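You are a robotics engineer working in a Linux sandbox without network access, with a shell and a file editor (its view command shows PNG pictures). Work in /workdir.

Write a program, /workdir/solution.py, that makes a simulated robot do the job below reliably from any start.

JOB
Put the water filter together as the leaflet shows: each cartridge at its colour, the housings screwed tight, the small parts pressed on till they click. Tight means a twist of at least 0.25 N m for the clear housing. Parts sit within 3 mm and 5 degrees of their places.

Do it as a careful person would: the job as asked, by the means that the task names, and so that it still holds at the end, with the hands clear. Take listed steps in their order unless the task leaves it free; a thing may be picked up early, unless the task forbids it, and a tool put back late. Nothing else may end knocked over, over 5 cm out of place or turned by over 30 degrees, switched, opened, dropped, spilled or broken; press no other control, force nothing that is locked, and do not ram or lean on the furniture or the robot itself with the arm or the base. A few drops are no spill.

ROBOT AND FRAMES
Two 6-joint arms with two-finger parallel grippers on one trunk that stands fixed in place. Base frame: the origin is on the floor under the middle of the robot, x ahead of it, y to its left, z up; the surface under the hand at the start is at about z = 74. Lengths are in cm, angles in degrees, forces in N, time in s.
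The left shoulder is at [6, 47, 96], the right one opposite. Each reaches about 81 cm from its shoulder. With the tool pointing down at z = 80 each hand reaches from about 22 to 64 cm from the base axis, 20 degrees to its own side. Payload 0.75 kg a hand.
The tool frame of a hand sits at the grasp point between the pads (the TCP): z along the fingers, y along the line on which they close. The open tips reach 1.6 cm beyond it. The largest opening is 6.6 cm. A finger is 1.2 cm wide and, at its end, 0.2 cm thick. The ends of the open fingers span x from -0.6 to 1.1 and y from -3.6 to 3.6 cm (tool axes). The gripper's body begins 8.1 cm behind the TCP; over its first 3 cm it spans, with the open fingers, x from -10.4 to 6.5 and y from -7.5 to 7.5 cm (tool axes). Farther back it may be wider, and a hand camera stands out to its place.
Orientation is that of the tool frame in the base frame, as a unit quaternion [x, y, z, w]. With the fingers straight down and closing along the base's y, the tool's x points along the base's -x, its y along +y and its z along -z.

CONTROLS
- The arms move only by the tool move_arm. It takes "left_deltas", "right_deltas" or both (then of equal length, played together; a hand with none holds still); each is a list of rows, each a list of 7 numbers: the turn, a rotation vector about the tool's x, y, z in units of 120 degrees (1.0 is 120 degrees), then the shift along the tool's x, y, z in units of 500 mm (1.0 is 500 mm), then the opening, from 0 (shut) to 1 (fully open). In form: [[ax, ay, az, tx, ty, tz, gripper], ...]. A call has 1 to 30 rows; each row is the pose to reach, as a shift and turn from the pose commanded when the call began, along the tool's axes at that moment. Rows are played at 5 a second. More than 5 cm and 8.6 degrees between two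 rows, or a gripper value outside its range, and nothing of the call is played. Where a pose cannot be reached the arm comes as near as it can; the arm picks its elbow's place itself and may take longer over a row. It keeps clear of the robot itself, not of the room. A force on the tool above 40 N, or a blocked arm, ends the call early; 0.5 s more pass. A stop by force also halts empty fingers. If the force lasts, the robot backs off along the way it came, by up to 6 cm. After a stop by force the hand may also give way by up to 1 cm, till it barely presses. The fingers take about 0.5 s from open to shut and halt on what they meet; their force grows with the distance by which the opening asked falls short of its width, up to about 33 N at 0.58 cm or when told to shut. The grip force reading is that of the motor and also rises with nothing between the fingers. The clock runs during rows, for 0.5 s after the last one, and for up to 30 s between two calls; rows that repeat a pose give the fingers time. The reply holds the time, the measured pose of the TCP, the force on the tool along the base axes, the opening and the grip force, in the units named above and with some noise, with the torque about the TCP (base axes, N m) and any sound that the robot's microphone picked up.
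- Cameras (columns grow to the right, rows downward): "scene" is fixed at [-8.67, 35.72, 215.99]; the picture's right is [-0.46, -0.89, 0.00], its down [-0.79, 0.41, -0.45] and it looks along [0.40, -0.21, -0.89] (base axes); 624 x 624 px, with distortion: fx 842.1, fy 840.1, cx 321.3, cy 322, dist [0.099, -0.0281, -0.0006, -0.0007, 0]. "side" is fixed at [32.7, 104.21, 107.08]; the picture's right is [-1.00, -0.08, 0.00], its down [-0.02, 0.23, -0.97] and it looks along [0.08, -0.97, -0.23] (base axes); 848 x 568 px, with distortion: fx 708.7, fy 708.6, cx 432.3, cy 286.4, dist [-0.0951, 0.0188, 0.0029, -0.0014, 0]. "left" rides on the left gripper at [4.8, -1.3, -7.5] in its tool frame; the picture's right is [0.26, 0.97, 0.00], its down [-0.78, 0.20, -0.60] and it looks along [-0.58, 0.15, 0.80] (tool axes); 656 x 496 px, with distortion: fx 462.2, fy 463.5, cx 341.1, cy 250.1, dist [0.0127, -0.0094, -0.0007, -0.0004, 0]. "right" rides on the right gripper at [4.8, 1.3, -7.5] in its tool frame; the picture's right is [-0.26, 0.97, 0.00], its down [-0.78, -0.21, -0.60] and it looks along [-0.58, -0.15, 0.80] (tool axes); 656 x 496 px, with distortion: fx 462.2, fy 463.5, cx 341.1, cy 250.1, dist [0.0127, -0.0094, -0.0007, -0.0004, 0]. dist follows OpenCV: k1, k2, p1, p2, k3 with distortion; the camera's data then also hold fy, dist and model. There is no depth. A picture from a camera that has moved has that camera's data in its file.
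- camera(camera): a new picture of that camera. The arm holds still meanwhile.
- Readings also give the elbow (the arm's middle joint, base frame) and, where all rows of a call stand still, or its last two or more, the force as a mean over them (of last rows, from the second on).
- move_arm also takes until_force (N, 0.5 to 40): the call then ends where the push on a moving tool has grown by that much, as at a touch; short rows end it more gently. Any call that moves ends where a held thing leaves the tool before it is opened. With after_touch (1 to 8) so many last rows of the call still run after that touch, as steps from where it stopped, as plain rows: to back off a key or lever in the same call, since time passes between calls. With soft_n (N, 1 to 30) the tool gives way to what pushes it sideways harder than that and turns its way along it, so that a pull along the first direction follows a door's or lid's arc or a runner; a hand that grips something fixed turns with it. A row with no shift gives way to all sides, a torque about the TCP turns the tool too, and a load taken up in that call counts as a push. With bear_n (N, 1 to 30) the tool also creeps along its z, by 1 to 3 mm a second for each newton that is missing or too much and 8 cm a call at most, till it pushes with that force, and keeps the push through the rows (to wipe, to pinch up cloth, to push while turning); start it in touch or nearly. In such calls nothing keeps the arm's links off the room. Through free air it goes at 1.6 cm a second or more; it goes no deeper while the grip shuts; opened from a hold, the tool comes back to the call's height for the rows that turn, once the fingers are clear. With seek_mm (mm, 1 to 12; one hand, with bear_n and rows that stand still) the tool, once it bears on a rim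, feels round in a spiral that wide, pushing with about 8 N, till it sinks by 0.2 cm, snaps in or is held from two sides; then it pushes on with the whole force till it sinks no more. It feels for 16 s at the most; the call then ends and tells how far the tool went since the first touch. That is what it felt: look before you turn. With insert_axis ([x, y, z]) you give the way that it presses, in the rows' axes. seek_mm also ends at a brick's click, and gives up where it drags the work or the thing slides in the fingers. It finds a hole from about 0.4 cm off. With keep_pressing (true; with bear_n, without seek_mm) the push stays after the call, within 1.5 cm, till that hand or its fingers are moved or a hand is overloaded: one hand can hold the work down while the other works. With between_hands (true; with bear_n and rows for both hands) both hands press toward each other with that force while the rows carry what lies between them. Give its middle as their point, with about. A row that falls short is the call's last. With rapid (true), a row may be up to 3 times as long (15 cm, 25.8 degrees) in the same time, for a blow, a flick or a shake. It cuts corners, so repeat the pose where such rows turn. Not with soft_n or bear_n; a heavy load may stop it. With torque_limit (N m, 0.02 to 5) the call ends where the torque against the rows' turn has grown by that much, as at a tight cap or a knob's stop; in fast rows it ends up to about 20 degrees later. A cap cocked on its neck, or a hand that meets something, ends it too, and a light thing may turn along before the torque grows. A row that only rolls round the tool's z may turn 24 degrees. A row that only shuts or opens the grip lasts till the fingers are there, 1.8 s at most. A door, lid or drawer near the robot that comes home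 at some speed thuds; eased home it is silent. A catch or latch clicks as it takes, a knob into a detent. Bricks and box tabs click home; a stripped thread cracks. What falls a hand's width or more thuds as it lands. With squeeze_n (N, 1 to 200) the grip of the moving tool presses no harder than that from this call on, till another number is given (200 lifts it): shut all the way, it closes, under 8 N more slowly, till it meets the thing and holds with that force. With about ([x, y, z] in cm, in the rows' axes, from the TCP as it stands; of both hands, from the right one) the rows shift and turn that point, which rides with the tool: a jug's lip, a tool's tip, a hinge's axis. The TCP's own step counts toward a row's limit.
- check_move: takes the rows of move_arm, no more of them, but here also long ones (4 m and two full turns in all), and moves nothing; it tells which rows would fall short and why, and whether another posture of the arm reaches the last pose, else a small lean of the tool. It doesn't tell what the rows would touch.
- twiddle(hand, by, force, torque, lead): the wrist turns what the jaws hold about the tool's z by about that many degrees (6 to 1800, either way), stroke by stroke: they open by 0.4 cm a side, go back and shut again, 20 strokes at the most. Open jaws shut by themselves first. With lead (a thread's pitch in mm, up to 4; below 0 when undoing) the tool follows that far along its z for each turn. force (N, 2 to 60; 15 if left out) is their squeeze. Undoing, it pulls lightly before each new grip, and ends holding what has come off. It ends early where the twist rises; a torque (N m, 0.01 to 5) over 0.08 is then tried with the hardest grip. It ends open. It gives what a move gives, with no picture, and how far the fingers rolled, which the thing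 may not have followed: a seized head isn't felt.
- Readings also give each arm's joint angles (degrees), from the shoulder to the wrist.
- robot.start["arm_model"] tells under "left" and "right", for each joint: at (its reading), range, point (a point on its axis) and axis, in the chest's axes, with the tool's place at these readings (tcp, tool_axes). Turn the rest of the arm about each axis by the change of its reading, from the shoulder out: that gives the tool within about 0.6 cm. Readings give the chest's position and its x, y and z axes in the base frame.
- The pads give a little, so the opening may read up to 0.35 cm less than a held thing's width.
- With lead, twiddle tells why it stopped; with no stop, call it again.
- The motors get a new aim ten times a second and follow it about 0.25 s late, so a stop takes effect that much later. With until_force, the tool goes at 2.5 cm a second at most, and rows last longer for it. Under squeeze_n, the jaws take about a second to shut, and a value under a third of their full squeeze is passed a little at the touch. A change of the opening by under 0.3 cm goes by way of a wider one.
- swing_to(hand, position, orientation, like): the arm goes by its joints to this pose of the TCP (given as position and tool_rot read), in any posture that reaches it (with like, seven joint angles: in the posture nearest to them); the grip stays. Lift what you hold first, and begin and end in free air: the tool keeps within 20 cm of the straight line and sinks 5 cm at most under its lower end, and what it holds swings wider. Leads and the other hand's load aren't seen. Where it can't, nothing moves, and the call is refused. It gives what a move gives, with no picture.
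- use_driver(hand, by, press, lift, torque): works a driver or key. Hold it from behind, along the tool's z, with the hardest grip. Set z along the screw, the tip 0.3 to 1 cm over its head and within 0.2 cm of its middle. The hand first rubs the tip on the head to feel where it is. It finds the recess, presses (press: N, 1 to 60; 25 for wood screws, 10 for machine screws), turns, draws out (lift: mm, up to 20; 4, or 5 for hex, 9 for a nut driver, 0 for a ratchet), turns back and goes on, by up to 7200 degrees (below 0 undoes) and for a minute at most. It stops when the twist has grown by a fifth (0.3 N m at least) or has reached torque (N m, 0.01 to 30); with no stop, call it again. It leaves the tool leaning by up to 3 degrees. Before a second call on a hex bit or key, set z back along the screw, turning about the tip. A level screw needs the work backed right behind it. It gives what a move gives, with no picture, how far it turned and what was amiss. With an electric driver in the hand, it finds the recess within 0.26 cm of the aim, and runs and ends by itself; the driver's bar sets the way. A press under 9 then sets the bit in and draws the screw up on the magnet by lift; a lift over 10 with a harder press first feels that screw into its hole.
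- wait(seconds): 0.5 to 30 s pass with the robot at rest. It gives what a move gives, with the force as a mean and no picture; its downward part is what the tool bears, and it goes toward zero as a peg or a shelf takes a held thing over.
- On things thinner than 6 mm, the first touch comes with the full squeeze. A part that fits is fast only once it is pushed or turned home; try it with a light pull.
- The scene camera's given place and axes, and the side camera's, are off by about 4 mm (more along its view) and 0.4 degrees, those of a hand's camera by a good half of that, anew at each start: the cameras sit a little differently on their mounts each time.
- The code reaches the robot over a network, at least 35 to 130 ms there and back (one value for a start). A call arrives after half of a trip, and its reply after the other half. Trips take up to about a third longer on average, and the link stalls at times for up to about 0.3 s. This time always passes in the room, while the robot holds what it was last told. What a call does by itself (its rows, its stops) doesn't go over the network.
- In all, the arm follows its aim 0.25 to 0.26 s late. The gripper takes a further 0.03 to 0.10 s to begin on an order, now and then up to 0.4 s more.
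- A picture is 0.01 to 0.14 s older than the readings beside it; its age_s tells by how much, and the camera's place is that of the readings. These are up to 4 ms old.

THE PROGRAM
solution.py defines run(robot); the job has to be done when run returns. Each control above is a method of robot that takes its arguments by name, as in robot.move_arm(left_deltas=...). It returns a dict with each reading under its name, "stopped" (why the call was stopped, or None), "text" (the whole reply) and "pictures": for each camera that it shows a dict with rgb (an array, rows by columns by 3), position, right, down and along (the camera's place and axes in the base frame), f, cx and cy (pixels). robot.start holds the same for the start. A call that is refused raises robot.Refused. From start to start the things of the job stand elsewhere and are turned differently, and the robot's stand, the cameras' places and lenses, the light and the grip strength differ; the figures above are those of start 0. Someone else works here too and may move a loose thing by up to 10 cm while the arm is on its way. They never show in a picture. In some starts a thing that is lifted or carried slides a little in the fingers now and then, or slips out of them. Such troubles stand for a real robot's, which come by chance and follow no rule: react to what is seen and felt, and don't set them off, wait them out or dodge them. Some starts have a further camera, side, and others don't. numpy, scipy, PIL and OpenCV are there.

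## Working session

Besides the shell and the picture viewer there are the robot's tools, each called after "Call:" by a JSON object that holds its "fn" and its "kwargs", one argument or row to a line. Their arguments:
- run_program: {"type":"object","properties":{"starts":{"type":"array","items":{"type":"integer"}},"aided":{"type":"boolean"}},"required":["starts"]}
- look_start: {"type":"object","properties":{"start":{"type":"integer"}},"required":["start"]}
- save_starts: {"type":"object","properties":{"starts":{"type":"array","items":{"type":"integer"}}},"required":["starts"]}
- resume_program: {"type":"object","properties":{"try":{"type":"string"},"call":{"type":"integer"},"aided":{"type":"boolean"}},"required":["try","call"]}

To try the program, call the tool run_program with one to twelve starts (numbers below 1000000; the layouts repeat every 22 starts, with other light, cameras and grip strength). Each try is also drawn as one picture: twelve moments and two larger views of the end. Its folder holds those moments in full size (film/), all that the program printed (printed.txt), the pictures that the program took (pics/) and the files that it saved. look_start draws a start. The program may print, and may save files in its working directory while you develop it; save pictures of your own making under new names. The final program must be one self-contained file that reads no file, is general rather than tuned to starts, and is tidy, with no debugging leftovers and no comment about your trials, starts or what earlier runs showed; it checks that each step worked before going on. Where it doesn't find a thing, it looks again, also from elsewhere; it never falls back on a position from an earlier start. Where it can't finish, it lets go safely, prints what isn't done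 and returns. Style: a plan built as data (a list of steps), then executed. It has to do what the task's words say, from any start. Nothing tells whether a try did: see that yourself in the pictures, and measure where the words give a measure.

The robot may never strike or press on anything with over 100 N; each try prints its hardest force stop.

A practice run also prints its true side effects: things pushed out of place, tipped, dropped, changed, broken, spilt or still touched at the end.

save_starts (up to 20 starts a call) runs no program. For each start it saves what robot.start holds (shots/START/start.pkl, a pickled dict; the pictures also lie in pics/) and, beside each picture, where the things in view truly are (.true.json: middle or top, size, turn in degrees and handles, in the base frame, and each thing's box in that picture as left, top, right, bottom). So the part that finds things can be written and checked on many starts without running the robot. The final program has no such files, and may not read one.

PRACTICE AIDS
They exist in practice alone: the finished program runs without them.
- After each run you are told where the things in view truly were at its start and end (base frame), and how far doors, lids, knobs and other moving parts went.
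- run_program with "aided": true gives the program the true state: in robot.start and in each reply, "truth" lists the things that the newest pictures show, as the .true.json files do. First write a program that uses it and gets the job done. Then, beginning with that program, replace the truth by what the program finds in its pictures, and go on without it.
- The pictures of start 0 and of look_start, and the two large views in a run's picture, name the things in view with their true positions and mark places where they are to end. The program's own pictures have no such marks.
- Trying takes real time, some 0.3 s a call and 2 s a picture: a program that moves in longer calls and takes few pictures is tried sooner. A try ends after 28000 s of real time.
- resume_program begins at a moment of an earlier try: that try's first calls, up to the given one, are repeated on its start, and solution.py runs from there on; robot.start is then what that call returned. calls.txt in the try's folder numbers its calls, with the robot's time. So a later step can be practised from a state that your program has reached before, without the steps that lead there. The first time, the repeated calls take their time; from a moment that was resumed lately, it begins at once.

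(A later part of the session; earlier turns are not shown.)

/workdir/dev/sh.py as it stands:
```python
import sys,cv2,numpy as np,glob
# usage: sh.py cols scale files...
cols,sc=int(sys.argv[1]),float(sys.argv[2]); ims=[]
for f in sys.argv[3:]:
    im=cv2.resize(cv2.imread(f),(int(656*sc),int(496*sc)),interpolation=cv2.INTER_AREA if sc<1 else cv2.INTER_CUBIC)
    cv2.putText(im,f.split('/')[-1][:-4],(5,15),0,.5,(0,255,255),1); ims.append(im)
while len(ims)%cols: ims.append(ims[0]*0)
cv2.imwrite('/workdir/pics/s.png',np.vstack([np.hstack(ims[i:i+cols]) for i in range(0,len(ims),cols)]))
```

Call:
{"fn": "run_program", "kwargs": {
  "starts": [110,116,117,118,120,123,125,127,111,124]
}}

```text
start 110: the program ran to its end; ended at 1751 s after 1125 calls; force stops 0; side effects: none; picture: runs/032_start110/film.png
truly, at the start (base frame, cm): filter base middle [59.0, 4.2, 76.7], turned -86.0 degrees; red seal middle [45.4, 36.1, 75.8], turned 92.0 degrees; sediment cartridge middle [32.5, 31.9, 77.9], turned -150.0 degrees; blue end cap middle [45.7, 46.0, 75.1], turned -65.0 degrees; red seal middle [54.4, 36.5, 75.8], turned 92.0 degrees; carbon cartridge middle [45.9, 27.7, 77.9], turned 126.0 degrees; blue end cap middle [28.8, 4.6, 75.1], turned -37.0 degrees; red seal middle [63.4, 36.9, 75.8], turned 92.0 degrees; mineral cartridge middle [60.0, 27.9, 77.9], turned -38.0 degrees; blue end cap middle [27.4, -8.5, 75.1], turned 21.0 degrees; clear housing middle [44.4, 0.1, 78.8], turned 41.0 degrees; clear housing middle [45.3, -13.1, 78.8], turned 94.0 degrees; clear housing middle [62.1, -19.5, 78.8], turned 21.0 degrees; swan neck spout middle [54.5, -30.1, 81.8], turned 53.0 degrees; flow knob middle [64.3, -34.4, 75.2], turned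 -78.0 degrees; green inlet elbow middle [31.9, 13.6, 75.5], turned -80.0 degrees
truly, at the end (base frame, cm): filter base middle [58.5, 4.1, 76.7], turned -88.0 degrees; red seal middle [60.9, 7.7, 77.8], turned 172.0 degrees; sediment cartridge middle [60.5, 16.2, 81.5], turned 112.0 degrees; blue end cap middle [60.6, 16.1, 85.7], turned 176.0 degrees; red seal middle [61.2, -0.9, 77.8], turned 155.0 degrees; carbon cartridge middle [60.9, 7.7, 81.5], turned -1.0 degrees; blue end cap middle [61.3, -0.8, 85.7], turned -104.0 degrees; red seal middle [60.6, 16.1, 77.8], turned 144.0 degrees; mineral cartridge middle [61.2, -0.8, 81.5], turned 24.0 degrees; blue end cap middle [60.9, 7.7, 85.7], turned 73.0 degrees; clear housing middle [61.1, -0.8, 82.8], turned 86.0 degrees; clear housing middle [60.8, 7.7, 82.8], turned 111.0 degrees; clear housing middle [60.5, 16.2, 82.8], turned 76.0 degrees; swan neck spout middle [62.1, -11.6, 85.4], turned -87.0 degrees; flow knob middle [55.0, -9.5, 78.9], turned 15.0 degrees; green inlet elbow middle [53.3, 19.6, 79.2], turned -88.0 degrees
Trying again: the blue end cap is not where it was.

start 116: the program ran to its end; ended at 1572 s after 941 calls; force stops 0; side effects: none; picture: runs/032_start116/film.png
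truly, at the start (base frame, cm): filter base middle [59.7, 7.2, 76.7], turned -97.0 degrees; red seal middle [50.9, 42.2, 75.8], turned 118.0 degrees; sediment cartridge middle [39.2, 40.5, 77.9], turned -126.0 degrees; blue end cap middle [33.5, 12.2, 75.1], turned 55.0 degrees; red seal middle [58.8, 46.4, 75.8], turned 118.0 degrees; carbon cartridge middle [61.7, 32.0, 77.9], turned 137.0 degrees; blue end cap middle [35.9, 1.8, 75.1], turned 15.0 degrees; red seal middle [66.8, 50.6, 75.8], turned 118.0 degrees; mineral cartridge middle [70.6, 33.2, 77.9], turned 121.0 degrees; blue end cap middle [41.0, -6.5, 75.1], turned 126.0 degrees; clear housing middle [40.2, -15.3, 78.8], turned -29.0 degrees; clear housing middle [52.1, -20.1, 78.8], turned 99.0 degrees; clear housing middle [65.6, -16.4, 78.8], turned -98.0 degrees; swan neck spout middle [33.7, -29.4, 81.8], turned -114.0 degrees; flow knob middle [46.7, 0.5, 75.2], turned 125.0 degrees; green inlet elbow middle [50.0, 32.6, 75.5], turned 131.0 degrees
truly, at the end (base frame, cm): filter base middle [59.7, 7.0, 76.7], turned -97.0 degrees; red seal middle [63.7, 18.5, 77.8], turned -4.0 degrees; sediment cartridge middle [63.6, 18.6, 81.5], turned -38.0 degrees; blue end cap middle [61.5, 1.8, 85.7], turned 177.0 degrees; red seal middle [61.5, 1.8, 77.8], turned 160.0 degrees; carbon cartridge middle [62.6, 10.2, 81.5], turned -170.0 degrees; blue end cap middle [63.6, 18.6, 85.7], turned 57.0 degrees; red seal middle [62.6, 10.2, 77.8], turned 130.0 degrees; mineral cartridge middle [61.5, 1.8, 81.5], turned 134.0 degrees; blue end cap middle [62.5, 10.2, 85.7], turned 148.0 degrees; clear housing middle [61.6, 1.7, 82.8], turned -4.0 degrees; clear housing middle [62.6, 10.2, 82.8], turned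 -99.0 degrees; clear housing middle [63.7, 18.6, 82.8], turned 53.0 degrees; swan neck spout middle [60.7, -9.1, 85.4], turned -98.0 degrees; flow knob middle [54.0, -5.9, 78.9], turned 117.0 degrees; green inlet elbow middle [57.1, 23.1, 79.2], turned -97.0 degrees

start 117: the program ran to its end; ended at 1750 s after 1096 calls; force stops 0; side effects: none; picture: runs/032_start117/film.png
truly, at the start (base frame, cm): filter base middle [58.1, -15.9, 76.7], turned -89.0 degrees; red seal middle [47.7, 21.8, 75.8], turned 92.0 degrees; sediment cartridge middle [31.8, 4.2, 77.9], turned 87.0 degrees; blue end cap middle [65.7, 34.1, 75.1], turned 21.0 degrees; red seal middle [56.7, 22.1, 75.8], turned 92.0 degrees; carbon cartridge middle [47.7, 11.4, 77.9], turned 102.0 degrees; blue end cap middle [45.8, 30.1, 75.1], turned -146.0 degrees; red seal middle [65.7, 22.4, 75.8], turned 92.0 degrees; mineral cartridge middle [55.9, 7.5, 77.9], turned -56.0 degrees; blue end cap middle [35.6, 10.5, 75.1], turned 143.0 degrees; clear housing middle [32.1, -33.6, 78.8], turned 26.0 degrees; clear housing middle [44.1, -35.2, 78.8], turned -98.0 degrees; clear housing middle [74.7, -43.0, 78.8], turned 6.0 degrees; swan neck spout middle [45.9, -49.2, 81.8], turned -110.0 degrees; flow knob middle [45.5, -20.1, 75.2], turned -151.0 degrees; green inlet elbow middle [32.0, -25.2, 75.5], turned -54.0 degrees
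truly, at the end (base frame, cm): filter base middle [58.4, -15.4, 76.7], turned -91.0 degrees; red seal middle [61.1, -12.0, 77.8], turned 0.0 degrees; sediment cartridge middle [61.1, -3.5, 81.5], turned -13.0 degrees; blue end cap middle [61.1, -12.0, 85.7], turned -169.0 degrees; red seal middle [61.1, -3.5, 77.8], turned 71.0 degrees; carbon cartridge middle [61.0, -12.0, 81.5], turned 122.0 degrees; blue end cap middle [61.0, -20.5, 85.7], turned -86.0 degrees; red seal middle [60.9, -20.5, 77.8], turned -55.0 degrees; mineral cartridge middle [60.9, -20.5, 81.5], turned -17.0 degrees; blue end cap middle [61.2, -3.5, 85.7], turned 102.0 degrees; clear housing middle [60.9, -20.4, 82.8], turned -69.0 degrees; clear housing middle [61.0, -11.9, 82.8], turned 22.0 degrees; clear housing middle [61.1, -3.4, 82.8], turned 22.0 degrees; swan neck spout middle [60.7, -31.2, 85.4], turned -103.0 degrees; flow knob middle [54.2, -28.8, 78.9], turned 79.0 degrees; green inlet elbow middle [54.0, 0.3, 79.2], turned -88.0 degrees
Trying again: the base is not where it was.

start 118: the program ran to its end; ended at 1733 s after 1115 calls; force stops 0; side effects: none; picture: runs/032_start118/film.png
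truly, at the start (base frame, cm): filter base middle [59.7, 8.9, 76.7], turned -87.0 degrees; red seal middle [45.4, 43.5, 75.8], turned 103.0 degrees; sediment cartridge middle [45.7, 32.7, 77.9], turned 94.0 degrees; blue end cap middle [26.8, 18.9, 75.1], turned 26.0 degrees; red seal middle [54.2, 45.5, 75.8], turned 103.0 degrees; carbon cartridge middle [52.3, 32.6, 77.9], turned -121.0 degrees; blue end cap middle [29.0, 10.3, 75.1], turned 48.0 degrees; red seal middle [63.0, 47.5, 75.8], turned 103.0 degrees; mineral cartridge middle [65.5, 33.3, 77.9], turned 160.0 degrees; blue end cap middle [36.8, 25.8, 75.1], turned 152.0 degrees; clear housing middle [45.4, -12.6, 78.8], turned 107.0 degrees; clear housing middle [55.2, -18.4, 78.8], turned -16.0 degrees; clear housing middle [63.6, -15.4, 78.8], turned -173.0 degrees; swan neck spout middle [52.2, -28.4, 81.8], turned 84.0 degrees; flow knob middle [37.3, 1.0, 75.2], turned -69.0 degrees; green inlet elbow middle [40.5, -20.6, 75.5], turned 151.0 degrees
truly, at the end (base frame, cm): filter base middle [59.8, 8.7, 76.7], turned -87.0 degrees; red seal middle [61.7, 20.7, 77.8], turned -177.0 degrees; sediment cartridge middle [61.7, 20.8, 81.5], turned -163.0 degrees; blue end cap middle [61.8, 20.8, 85.7], turned 150.0 degrees; red seal middle [62.6, 3.9, 77.8], turned 166.0 degrees; carbon cartridge middle [62.1, 12.3, 81.5], turned -28.0 degrees; blue end cap middle [62.5, 3.8, 85.7], turned 170.0 degrees; red seal middle [62.1, 12.3, 77.8], turned 156.0 degrees; mineral cartridge middle [62.6, 3.8, 81.5], turned -168.0 degrees; blue end cap middle [62.0, 12.3, 85.7], turned 44.0 degrees; clear housing middle [62.6, 3.8, 82.8], turned 133.0 degrees; clear housing middle [62.1, 12.3, 82.8], turned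 -130.0 degrees; clear housing middle [61.7, 20.8, 82.8], turned 1.0 degrees; swan neck spout middle [63.6, -7.0, 85.4], turned -88.0 degrees; flow knob middle [56.6, -5.0, 78.9], turned -86.0 degrees; green inlet elbow middle [54.4, 24.0, 79.2], turned -87.0 degrees

start 120: the program ran to its end; ended at 1479 s after 884 calls; force stops 0; side effects: none; picture: runs/032_start120/film.png
truly, at the start (base frame, cm): filter base middle [57.6, 9.7, 76.7], turned -94.0 degrees; red seal middle [54.5, 45.9, 75.8], turned 94.0 degrees; sediment cartridge middle [45.1, 40.5, 77.9], turned 137.0 degrees; blue end cap middle [39.0, 2.4, 75.1], turned -76.0 degrees; red seal middle [63.5, 46.4, 75.8], turned 94.0 degrees; carbon cartridge middle [50.6, 33.6, 77.9], turned 74.0 degrees; blue end cap middle [36.2, 8.7, 75.1], turned -106.0 degrees; red seal middle [72.5, 47.0, 75.8], turned 94.0 degrees; mineral cartridge middle [66.8, 34.2, 77.9], turned 46.0 degrees; blue end cap middle [39.0, 29.5, 75.1], turned 159.0 degrees; clear housing middle [37.3, -20.3, 78.8], turned 56.0 degrees; clear housing middle [47.4, -13.6, 78.8], turned 75.0 degrees; clear housing middle [64.7, -15.7, 78.8], turned 178.0 degrees; swan neck spout middle [53.5, -23.0, 81.8], turned -170.0 degrees; flow knob middle [51.8, -29.1, 75.2], turned -66.0 degrees; green inlet elbow middle [36.3, -5.2, 75.5], turned -1.0 degrees
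truly, at the end (base frame, cm): filter base middle [57.4, 9.7, 76.7], turned -94.0 degrees; red seal middle [60.7, 21.4, 77.8], turned -171.0 degrees; sediment cartridge middle [60.8, 21.5, 81.5], turned -127.0 degrees; blue end cap middle [60.1, 13.1, 85.7], turned -49.0 degrees; red seal middle [59.5, 4.6, 77.8], turned 140.0 degrees; carbon cartridge middle [60.1, 13.1, 81.5], turned -59.0 degrees; blue end cap middle [59.5, 4.7, 85.7], turned 30.0 degrees; red seal middle [60.1, 13.1, 77.8], turned 61.0 degrees; mineral cartridge middle [59.5, 4.6, 81.5], turned 22.0 degrees; blue end cap middle [60.7, 21.5, 85.7], turned -95.0 degrees; clear housing middle [60.1, 13.0, 82.8], turned 34.0 degrees; clear housing middle [59.5, 4.6, 82.8], turned 102.0 degrees; clear housing middle [60.7, 21.5, 82.8], turned 31.0 degrees; swan neck spout middle [59.3, -6.3, 85.4], turned -94.0 degrees; flow knob middle [52.5, -3.5, 78.9], turned 20.0 degrees; green inlet elbow middle [53.9, 25.6, 79.2], turned -95.0 degrees

start 123: the program ran to its end; ended at 1697 s after 1063 calls; force stops 0; side effects: none; picture: runs/032_start123/film.png
truly, at the start (base frame, cm): filter base middle [57.6, 1.2, 76.7], turned -94.0 degrees; red seal middle [50.8, 35.0, 75.8], turned 94.0 degrees; sediment cartridge middle [36.0, 21.6, 77.9], turned 9.0 degrees; blue end cap middle [41.1, 28.7, 75.1], turned -47.0 degrees; red seal middle [59.7, 35.7, 75.8], turned 94.0 degrees; carbon cartridge middle [44.4, 22.1, 77.9], turned 92.0 degrees; blue end cap middle [35.8, -9.2, 75.1], turned 166.0 degrees; red seal middle [68.7, 36.3, 75.8], turned 94.0 degrees; mineral cartridge middle [64.8, 23.3, 77.9], turned 74.0 degrees; blue end cap middle [34.3, 9.6, 75.1],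 turned 130.0 degrees; clear housing middle [45.3, -22.0, 78.8], turned 69.0 degrees; clear housing middle [53.9, -23.2, 78.8], turned 93.0 degrees; clear housing middle [62.2, -25.2, 78.8], turned 105.0 degrees; swan neck spout middle [52.9, -33.7, 81.8], turned 6.0 degrees; flow knob middle [67.8, -35.0, 75.2], turned 112.0 degrees; green inlet elbow middle [37.0, -28.0, 75.5], turned -175.0 degrees
truly, at the end (base frame, cm): filter base middle [57.4, 1.4, 76.7], turned -94.0 degrees; red seal middle [60.1, 4.7, 77.8], turned 180.0 degrees; sediment cartridge middle [60.7, 13.2, 81.5], turned 125.0 degrees; blue end cap middle [60.2, 4.7, 85.7], turned 38.0 degrees; red seal middle [59.6, -3.7, 77.8], turned -127.0 degrees; carbon cartridge middle [60.2, 4.7, 81.5], turned -153.0 degrees; blue end cap middle [59.7, -3.7, 85.7], turned -98.0 degrees; red seal middle [60.7, 13.2, 77.8], turned 103.0 degrees; mineral cartridge middle [59.7, -3.7, 81.5], turned 90.0 degrees; blue end cap middle [60.8, 13.1, 85.7], turned -93.0 degrees; clear housing middle [60.1, 4.8, 82.8], turned 160.0 degrees; clear housing middle [59.6, -3.7, 82.8], turned -177.0 degrees; clear housing middle [60.6, 13.2, 82.8], turned 153.0 degrees; swan neck spout middle [59.4, -14.6, 85.4], turned -93.0 degrees; flow knob middle [52.5, -11.8, 78.9], turned 158.0 degrees; green inlet elbow middle [53.8, 17.3, 79.2], turned -95.0 degrees
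Trying again: the red seal is not where it was.
Trying again: the blue end cap is not where it was.

start 125: the program ran to its end; ended at 1823 s after 1101 calls; force stops 0; side effects: none; picture: runs/032_start125/film.png
truly, at the start (base frame, cm): filter base middle [56.6, -0.9, 76.7], turned -92.0 degrees; red seal middle [54.4, 37.1, 75.8], turned 93.0 degrees; sediment cartridge middle [39.8, 26.7, 77.9], turned 116.0 degrees; blue end cap middle [46.7, 29.6, 75.1], turned -38.0 degrees; red seal middle [63.3, 37.7, 75.8], turned 93.0 degrees; carbon cartridge middle [64.7, 25.1, 77.9], turned 72.0 degrees; blue end cap middle [41.5, -4.8, 75.1], turned -35.0 degrees; red seal middle [72.3, 38.2, 75.8], turned 93.0 degrees; mineral cartridge middle [67.7, 13.2, 77.9], turned -93.0 degrees; blue end cap middle [41.5, 2.3, 75.1], turned 166.0 degrees; clear housing middle [36.9, -19.1, 78.8], turned 124.0 degrees; clear housing middle [59.3, -27.6, 78.8], turned -38.0 degrees; clear housing middle [69.5, -27.1, 78.8], turned 12.0 degrees; swan neck spout middle [37.8, -30.3, 81.8], turned -158.0 degrees; flow knob middle [45.6, -20.4, 75.2], turned -23.0 degrees; green inlet elbow middle [32.3, 7.3, 75.5], turned 96.0 degrees
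truly, at the end (base frame, cm): filter base middle [56.6, -0.7, 76.7], turned -92.0 degrees; red seal middle [59.5, 11.1, 77.8], turned -82.0 degrees; sediment cartridge middle [59.5, 11.2, 81.5], turned 4.0 degrees; blue end cap middle [59.3, 2.7, 85.7], turned -159.0 degrees; red seal middle [59.2, 2.7, 77.8], turned 139.0 degrees; carbon cartridge middle [59.3, 2.7, 81.5], turned -126.0 degrees; blue end cap middle [59.5, 11.2, 85.7], turned -17.0 degrees; red seal middle [59.0, -5.8, 77.8], turned 103.0 degrees; mineral cartridge middle [59.0, -5.8, 81.5], turned -64.0 degrees; blue end cap middle [59.0, -5.8, 85.7], turned 165.0 degrees; clear housing middle [59.2, 2.7, 82.8], turned 146.0 degrees; clear housing middle [58.9, -5.8, 82.8], turned 54.0 degrees; clear housing middle [59.5, 11.2, 82.8], turned -56.0 degrees; swan neck spout middle [59.1, -16.7, 85.4], turned -92.0 degrees; flow knob middle [52.1, -14.1, 78.9], turned 36.0 degrees; green inlet elbow middle [52.5, 15.0, 79.2], turned -92.0 degrees
Trying again: the red seal has left the hand.
Trying again: the red seal sits amiss.
Trying again: something has been moved.
Trying again: the arm was stopped.
Trying again: the red seal sits amiss.
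Trying again: the arm was stopped.

start 127: the program ran to its end; ended at 1592 s after 958 calls; force stops 0; side effects: none; picture: runs/032_start127/film.png
truly, at the start (base frame, cm): filter base middle [58.5, 8.7, 76.7], turned -94.0 degrees; red seal middle [40.2, 45.9, 75.8], turned 90.0 degrees; sediment cartridge middle [28.5, 22.1, 77.9], turned -48.0 degrees; blue end cap middle [36.5, 5.5, 75.1], turned -154.0 degrees; red seal middle [49.2, 46.0, 75.8], turned 90.0 degrees; carbon cartridge middle [47.0, 32.3, 77.9], turned -34.0 degrees; blue end cap middle [45.0, 4.4, 75.1], turned 9.0 degrees; red seal middle [58.2, 46.0, 75.8], turned 90.0 degrees; mineral cartridge middle [60.2, 32.8, 77.9], turned -52.0 degrees; blue end cap middle [26.7, 29.0, 75.1], turned 6.0 degrees; clear housing middle [29.4, -7.7, 78.8], turned -161.0 degrees; clear housing middle [41.9, -9.9, 78.8], turned -119.0 degrees; clear housing middle [66.7, -18.0, 78.8], turned -110.0 degrees; swan neck spout middle [41.2, -30.0, 81.8], turned 123.0 degrees; flow knob middle [49.6, -25.2, 75.2], turned -161.0 degrees; green inlet elbow middle [36.5, 18.5, 75.5], turned 80.0 degrees
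truly, at the end (base frame, cm): filter base middle [58.3, 8.6, 76.7], turned -93.0 degrees; red seal middle [61.0, 11.9, 77.8], turned -33.0 degrees; sediment cartridge middle [61.4, 20.4, 81.5], turned -131.0 degrees; blue end cap middle [60.5, 3.5, 85.7], turned -37.0 degrees; red seal middle [60.5, 3.5, 77.8], turned 149.0 degrees; carbon cartridge middle [60.9, 12.0, 81.5], turned -168.0 degrees; blue end cap middle [60.9, 12.0, 85.7], turned -35.0 degrees; red seal middle [61.3, 20.4, 77.8], turned 176.0 degrees; mineral cartridge middle [60.5, 3.5, 81.5], turned -141.0 degrees; blue end cap middle [61.4, 20.4, 85.7], turned 102.0 degrees; clear housing middle [61.0, 11.9, 82.8], turned -141.0 degrees; clear housing middle [60.5, 3.4, 82.8], turned -72.0 degrees; clear housing middle [61.4, 20.4, 82.8], turned -40.0 degrees; swan neck spout middle [60.5, -7.4, 85.4], turned -92.0 degrees; flow knob middle [53.6, -4.7, 78.9], turned -26.0 degrees; green inlet elbow middle [54.5, 24.4, 79.2], turned -93.0 degrees

start 111: the program ran to its end; ended at 1871 s after 1153 calls; force stops 0; side effects: none; picture: runs/032_start111/film.png
truly, at the start (base frame, cm): filter base middle [57.2, -1.4, 76.7], turned -90.0 degrees; red seal middle [49.2, 36.3, 75.8], turned 90.0 degrees; sediment cartridge middle [37.5, 16.4, 77.9], turned 95.0 degrees; blue end cap middle [49.6, 21.7, 75.1], turned -154.0 degrees; red seal middle [58.2, 36.4, 75.8], turned 90.0 degrees; carbon cartridge middle [64.8, 22.3, 77.9], turned 19.0 degrees; blue end cap middle [44.6, -10.5, 75.1], turned -127.0 degrees; red seal middle [67.2, 36.5, 75.8], turned 90.0 degrees; mineral cartridge middle [67.9, 6.4, 77.9], turned 82.0 degrees; blue end cap middle [31.1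, 3.6, 75.1], turned -44.0 degrees; clear housing middle [33.6, -19.2, 78.8], turned -138.0 degrees; clear housing middle [55.6, -33.6, 78.8], turned 34.0 degrees; clear housing middle [76.3, -32.1, 78.8], turned -122.0 degrees; swan neck spout middle [45.4, -36.4, 81.8], turned 146.0 degrees; flow knob middle [57.2, -25.6, 75.2], turned 5.0 degrees; green inlet elbow middle [33.0, -7.0, 75.5], turned 91.0 degrees
truly, at the end (base frame, cm): filter base middle [57.3, -1.0, 76.7], turned -90.0 degrees; red seal middle [59.8, -6.0, 77.8], turned -173.0 degrees; sediment cartridge middle [59.7, 11.0, 81.5], turned -4.0 degrees; blue end cap middle [59.7, 11.0, 85.7], turned 87.0 degrees; red seal middle [59.7, 2.5, 77.8], turned -39.0 degrees; carbon cartridge middle [59.7, 2.5, 81.5], turned -22.0 degrees; blue end cap middle [59.9, -6.0, 85.7], turned 147.0 degrees; red seal middle [59.7, 11.0, 77.8], turned 124.0 degrees; mineral cartridge middle [59.8, -6.0, 81.5], turned 111.0 degrees; blue end cap middle [59.8, 2.5, 85.7], turned -133.0 degrees; clear housing middle [59.7, 2.5, 82.8], turned -116.0 degrees; clear housing middle [59.8, -6.0, 82.8], turned 145.0 degrees; clear housing middle [59.7, 11.0, 82.8], turned 111.0 degrees; swan neck spout middle [60.4, -16.8, 85.4], turned -88.0 degrees; flow knob middle [53.3, -14.5, 78.9], turned 6.0 degrees; green inlet elbow middle [52.6, 14.6, 79.2], turned -91.0 degrees
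Trying again: the arm was stopped.
Trying again: the arm was stopped.

start 124: the program ran to its end; ended at 1789 s after 1070 calls; force stops 0; side effects: none; picture: runs/032_start124/film.png
truly, at the start (base frame, cm): filter base middle [61.1, -12.0, 76.7], turned -91.0 degrees; red seal middle [47.1, 29.7, 75.8], turned 73.0 degrees; sediment cartridge middle [45.5, 13.8, 77.9], turned 91.0 degrees; blue end cap middle [27.5, 21.7, 75.1], turned 122.0 degrees; red seal middle [55.7, 27.0, 75.8], turned 73.0 degrees; carbon cartridge middle [52.8, 10.2, 77.9], turned 74.0 degrees; blue end cap middle [33.7, 8.5, 75.1], turned -135.0 degrees; red seal middle [64.3, 24.3, 75.8], turned 73.0 degrees; mineral cartridge middle [60.1, 12.9, 77.9], turned 47.0 degrees; blue end cap middle [33.0, -9.5, 75.1], turned 110.0 degrees; clear housing middle [41.8, -31.0, 78.8], turned 74.0 degrees; clear housing middle [57.9, -34.3, 78.8], turned -180.0 degrees; clear housing middle [74.2, -39.8, 78.8], turned 3.0 degrees; swan neck spout middle [47.2, -48.4, 81.8], turned -143.0 degrees; flow knob middle [39.4, -11.7, 75.2], turned 6.0 degrees; green inlet elbow middle [67.5, -34.1, 75.5], turned 165.0 degrees
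truly, at the end (base frame, cm): filter base middle [57.8, -13.4, 76.7], turned -88.0 degrees; red seal middle [60.2, -9.9, 77.8], turned 5.0 degrees; sediment cartridge middle [60.0, -1.4, 81.5], turned -18.0 degrees; blue end cap middle [60.6, -18.3, 85.7], turned 36.0 degrees; red seal middle [59.9, -1.4, 77.8], turned 149.0 degrees; carbon cartridge middle [60.2, -9.9, 81.5], turned -3.0 degrees; blue end cap middle [60.2, -9.9, 85.7], turned 157.0 degrees; red seal middle [60.5, -18.4, 77.8], turned -40.0 degrees; mineral cartridge middle [60.5, -18.3, 81.5], turned -30.0 degrees; blue end cap middle [60.0, -1.4, 85.7], turned -17.0 degrees; clear housing middle [60.5, -18.3, 82.8], turned -37.0 degrees; clear housing middle [60.2, -9.8, 82.8], turned -175.0 degrees; clear housing middle [59.9, -1.3, 82.8], turned 46.0 degrees; swan neck spout middle [61.4, -29.1, 85.4], turned -87.0 degrees; flow knob middle [54.2, -27.0, 78.9], turned -142.0 degrees; green inlet elbow middle [52.7, 2.0, 79.2], turned -88.0 degrees
Trying again: the arm was stopped.
Trying again: something has been moved.
```

```bash
cd /workdir; awk '/checkpoint.*elbow/{p=1} p' runs/032_start117/log.txt | cut -c1-190 | head -120
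```

```text
== checkpoint 931 t=1502.0 real=2111 ('elbow', 'green', (-15.0, -4.6), 180) mem=309 cpu=117
== checkpoint 931 t=1502.0 real=2111 ('elbow', 'green', (-15.0, -4.6), 180) mem=309 cpu=118
 931 pick green elbow [34.10 -25.15 74.05] right 1.80 34 330 1.45 True
 937 locate green elbow [-0.52 -0.20 -0.02] [-0.00 0.00 -8.61] 0.64 0.63 1.00
 938 room to grasp 6.66
 941 locate green elbow [0.03 0.01 0.03] [-0.00 -0.00 -0.81] 0.51 0.67 1.00
 941 pick green elbow [33.60 -25.34 74.06] right 1.80 34 330 1.53 True
 945 locate green elbow [0.00 -0.02 -0.06] [-0.00 0.00 0.82] 0.65 0.68 1.00
 946 room to grasp 6.65
 949 locate green elbow [0.01 0.01 0.06] [-0.00 -0.00 -1.29] 0.46 0.65 1.00
 949 room to grasp 6.68
 951 come to grasp [-0.05 -0.07 -0.06] [0.19 0.17 0.07]
 952 at grasp [-0.05 -0.07 -0.06] [0.19 0.17 0.07] [-1.40 -0.60 1.40] 0.94
 953 closed 2.25 2.34 [-0.13 -0.13 -0.02] [0.08 0.51 -0.15]
 955 in hand [-0.04 -0.03 0.04] [0.18 1.00 -0.84] 0.63 1
 955 next stop 0.69 [55.36 -0.04 77.73] True
 958 in hand [0.01 -0.00 0.00] [0.45 -0.00 0.65] 0.64 1
 964 offer [0.00 0.00 0.00] [-0.02 0.07 0.72] 1.10 [0.00 0.20 2.40]
 966 press 4 [-0.07 0.01 0.31] [4.80 5.60 2.50] 
   [967 t=1572.5] heard: snap
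 967 press 8 [-0.11 -0.02 -0.01] [8.40 9.00 5.80] snap
 974 base [-0.05 0.11 0.05] 0.10 0.61
 974 seated green elbow [0.02 -0.00 -0.06] [-0.00 -0.00 2.78] 0.71 0.64
== checkpoint 974 t=1581.0 real=2216 ('drain cap', 'yellow', (0.8, -4.8), 0) mem=309 cpu=135
== checkpoint 974 t=1581.0 real=2216 ('drain cap', 'yellow', (0.8, -4.8), 0) mem=309 cpu=135
 974 pick yellow drain cap [40.05 -17.45 74.05] right 1.30 26 150 0.07 True
 976 locate yellow drain cap [-0.14 0.09 0.00] [-0.00 0.00 0.00] 0.66 0.71 1.00
 977 room to grasp 3.49
 980 locate yellow drain cap [0.04 0.06 0.05] [0.00 -0.00 -0.00] 0.58 0.62 1.00
 980 room to grasp 3.53
 982 come to grasp [-0.10 0.10 0.02] [0.09 0.41 0.20]
 983 at grasp [-0.10 0.10 0.02] [0.09 0.41 0.20] [0.30 0.30 1.40] 1.00
 984 closed 1.89 1.94 [-0.08 0.12 0.08] [-0.04 0.49 -0.13]
 986 in hand [0.01 0.01 0.01] [0.00 0.00 -0.00] 0.60 1
 986 next stop 0.00 [54.91 -15.74 77.77] True
 989 in hand [0.00 -0.00 -0.00] [0.00 -0.00 -0.00] 0.61 1
 995 offer [0.00 0.00 0.00] [-0.00 -0.10 0.40] 1.10 [-2.10 -1.40 2.00]
 997 press 4 [-0.01 -0.13 0.10] [0.30 -0.50 8.30] 
   [998 t=1616.1] heard: snap
 998 press 8 [-0.06 -0.17 -0.00] [1.60 1.00 10.80] snap
1005 base [0.05 -0.06 -0.04] 0.33 0.58
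1005 seated yellow drain cap [-0.03 -0.03 -0.06] [-0.00 0.00 0.00] 0.70 0.79
== checkpoint 1005 t=1625.2 real=2281 ('knob', 'black', (13.5, -4.0), 0) mem=309 cpu=139
== checkpoint 1005 t=1625.2 real=2281 ('knob', 'black', (13.5, -4.0), 0) mem=309 cpu=139
1005 pick black knob [46.88 -19.90 74.05] right 1.50 26 150 0.06 True
1007 locate black knob [-0.16 0.05 0.01] [-0.00 0.00 -0.00] 0.65 0.65 1.00
1008 room to grasp 1.09
1011 locate black knob [0.01 0.11 0.03] [-0.00 -0.00 0.00] 0.50 0.68 1.00
1011 room to grasp 1.01
1013 come to grasp [-0.16 0.02 -0.17] [0.10 0.66 -0.02]
1015 at grasp [-0.04 -0.02 0.05] [0.16 0.31 -0.07] [-4.00 -2.20 1.10] 0.99
1016 closed 2.83 2.92 [0.03 -0.13 0.03] [-0.07 -0.04 -0.17]
1018 in hand [-0.04 0.01 -0.06] [-0.00 -0.00 0.00] 0.58 1
1018 next stop 0.00 [55.70 -28.53 77.73] True
1021 in hand [-0.01 0.00 0.01] [0.00 -0.00 -0.00] 0.48 1
1024 offer [0.00 0.00 0.00] [0.28 0.06 1.25] 1.10 [-4.90 -1.40 12.40]
1027 in hand [-0.00 -0.00 0.02] [0.00 -0.00 -0.00] 0.48 1
1029 offer [0.08 0.00 0.00] [0.41 0.13 1.24] 1.10 [-2.30 -0.90 11.40]
1032 in hand [0.00 0.00 -0.01] [0.00 -0.00 -0.00] 0.50 1
1034 offer [-0.07 0.07 0.00] [0.22 0.21 1.25] 1.10 [-3.80 -2.10 12.10]
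1037 in hand [0.00 -0.00 -0.02] [0.00 -0.00 -0.00] 0.51 1
1039 offer [0.01 -0.12 0.00] [0.42 -0.06 1.27] 1.10 [-2.60 -0.70 11.70]
1042 in hand [-0.00 -0.00 0.01] [0.00 -0.00 -0.00] 0.52 1
1044 offer [0.08 0.11 0.00] [0.50 0.27 1.26] 1.10 [-1.50 -0.80 10.20]
1047 in hand [-0.00 -0.00 -0.01] [0.00 0.00 -0.00] 0.52 1
1053 offer [-0.15 -0.03 0.00] [-0.15 -0.02 0.39] 1.10 [-1.40 -1.20 1.10]
1055 press 4 [-0.20 -0.04 0.14] [0.60 0.30 8.90] 
   [1056 t=1691.2] heard: snap
1056 press 8 [-0.21 -0.09 0.07] [1.80 1.00 13.20] snap
1063 base [-0.09 -0.02 0.01] -0.37 0.62
1063 seated black knob [0.00 -0.00 0.02] [-0.00 0.00 0.00] 0.59 0.66
== checkpoint 1063 t=1700.0 real=2418 ('spout', 'chrome', (13.5, 3.0), 0) mem=309 cpu=144
== checkpoint 1063 t=1700.0 real=2418 ('spout', 'chrome', (13.5, 3.0), 0) mem=309 cpu=144
1063 pick chrome spout [48.10 -46.82 74.05] right 5.40 41 80 0.95 True
1067 locate chrome spout [-0.15 -0.02 -0.06] [0.00 0.00 -2.40] 0.53 0.34 1.00
1068 room to grasp 9.00
1071 locate chrome spout [0.04 -0.02 0.09] [0.00 -0.00 8.50] 0.51 0.46 0.58
1071 room to grasp 7.01
1073 come to grasp [-0.01 -0.06 0.01] [-0.06 -0.28 0.09]
1074 at grasp [-0.01 -0.06 0.01] [-0.06 -0.28 0.09] [-1.20 -0.40 1.40] 0.74
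1075 closed 0.78 0.80 [-0.14 0.07 -0.05] [-0.04 -0.04 0.01]
1077 in hand [-0.08 -0.00 0.01] [-0.00 -0.00 -0.00] 0.70 1
1077 next stop 0.26 [62.52 -28.60 77.74] True
1080 in hand [-0.01 -0.00 0.00] [0.00 -0.00 0.00] 0.69 1
1086 offer [0.00 0.00 0.00] [0.02 -0.14 0.54] 1.10 [-0.30 0.50 0.60]
   [1088 t=1736.3] heard: snap
1088 press 4 [0.06 -0.14 0.03] [7.30 0.50 5.10] snap
1095 base [-0.02 -0.05 -0.03] 0.21 0.58
1095 seated chrome spout [0.01 0.04 -0.05] [0.00 0.00 -0.07] 0.61 0.47
== checkpoint 1095 t=1745.7 real=2479 None mem=309 cpu=151
== end t=1750.3 real=2482
```

View /workdir/runs/032_start117/film.png

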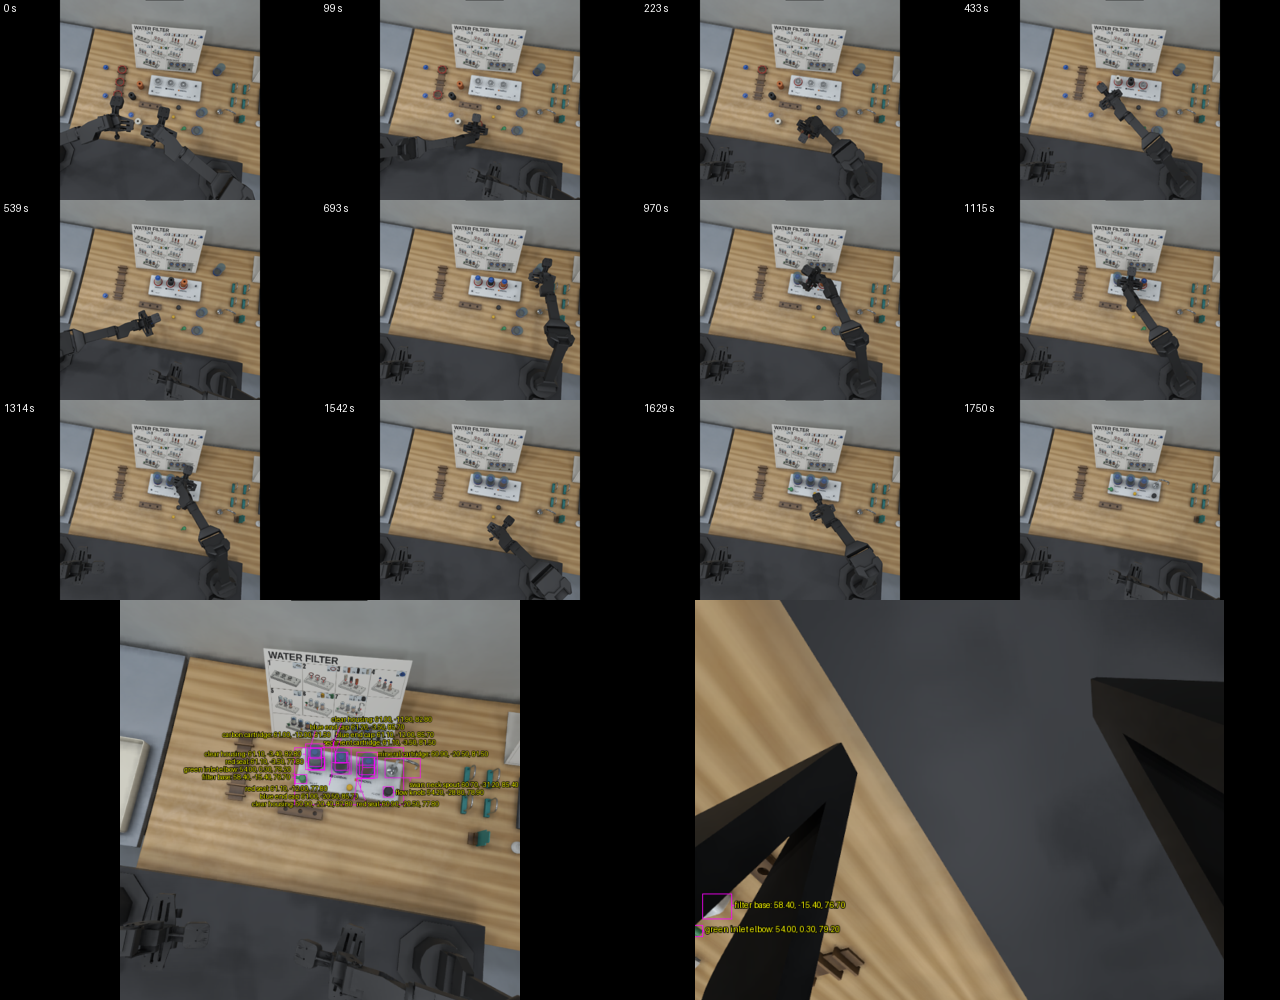

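```bash
cd /workdir && ls runs/032_start117/v10[6-9]* && python dev/sh.py 3 0.9 runs/032_start117/v106[7]* runs/032_start117/v10[7-9]*
```

```text
runs/032_start117/v1061_seated.jpg
runs/032_start117/v1063_seated.jpg
runs/032_start117/v1067_locate.jpg
runs/032_start117/v1071_locate.jpg
runs/032_start117/v1077_held.jpg
runs/032_start117/v1080_held.jpg
runs/032_start117/v1093_seated.jpg
runs/032_start117/v1095_seated.jpg
```

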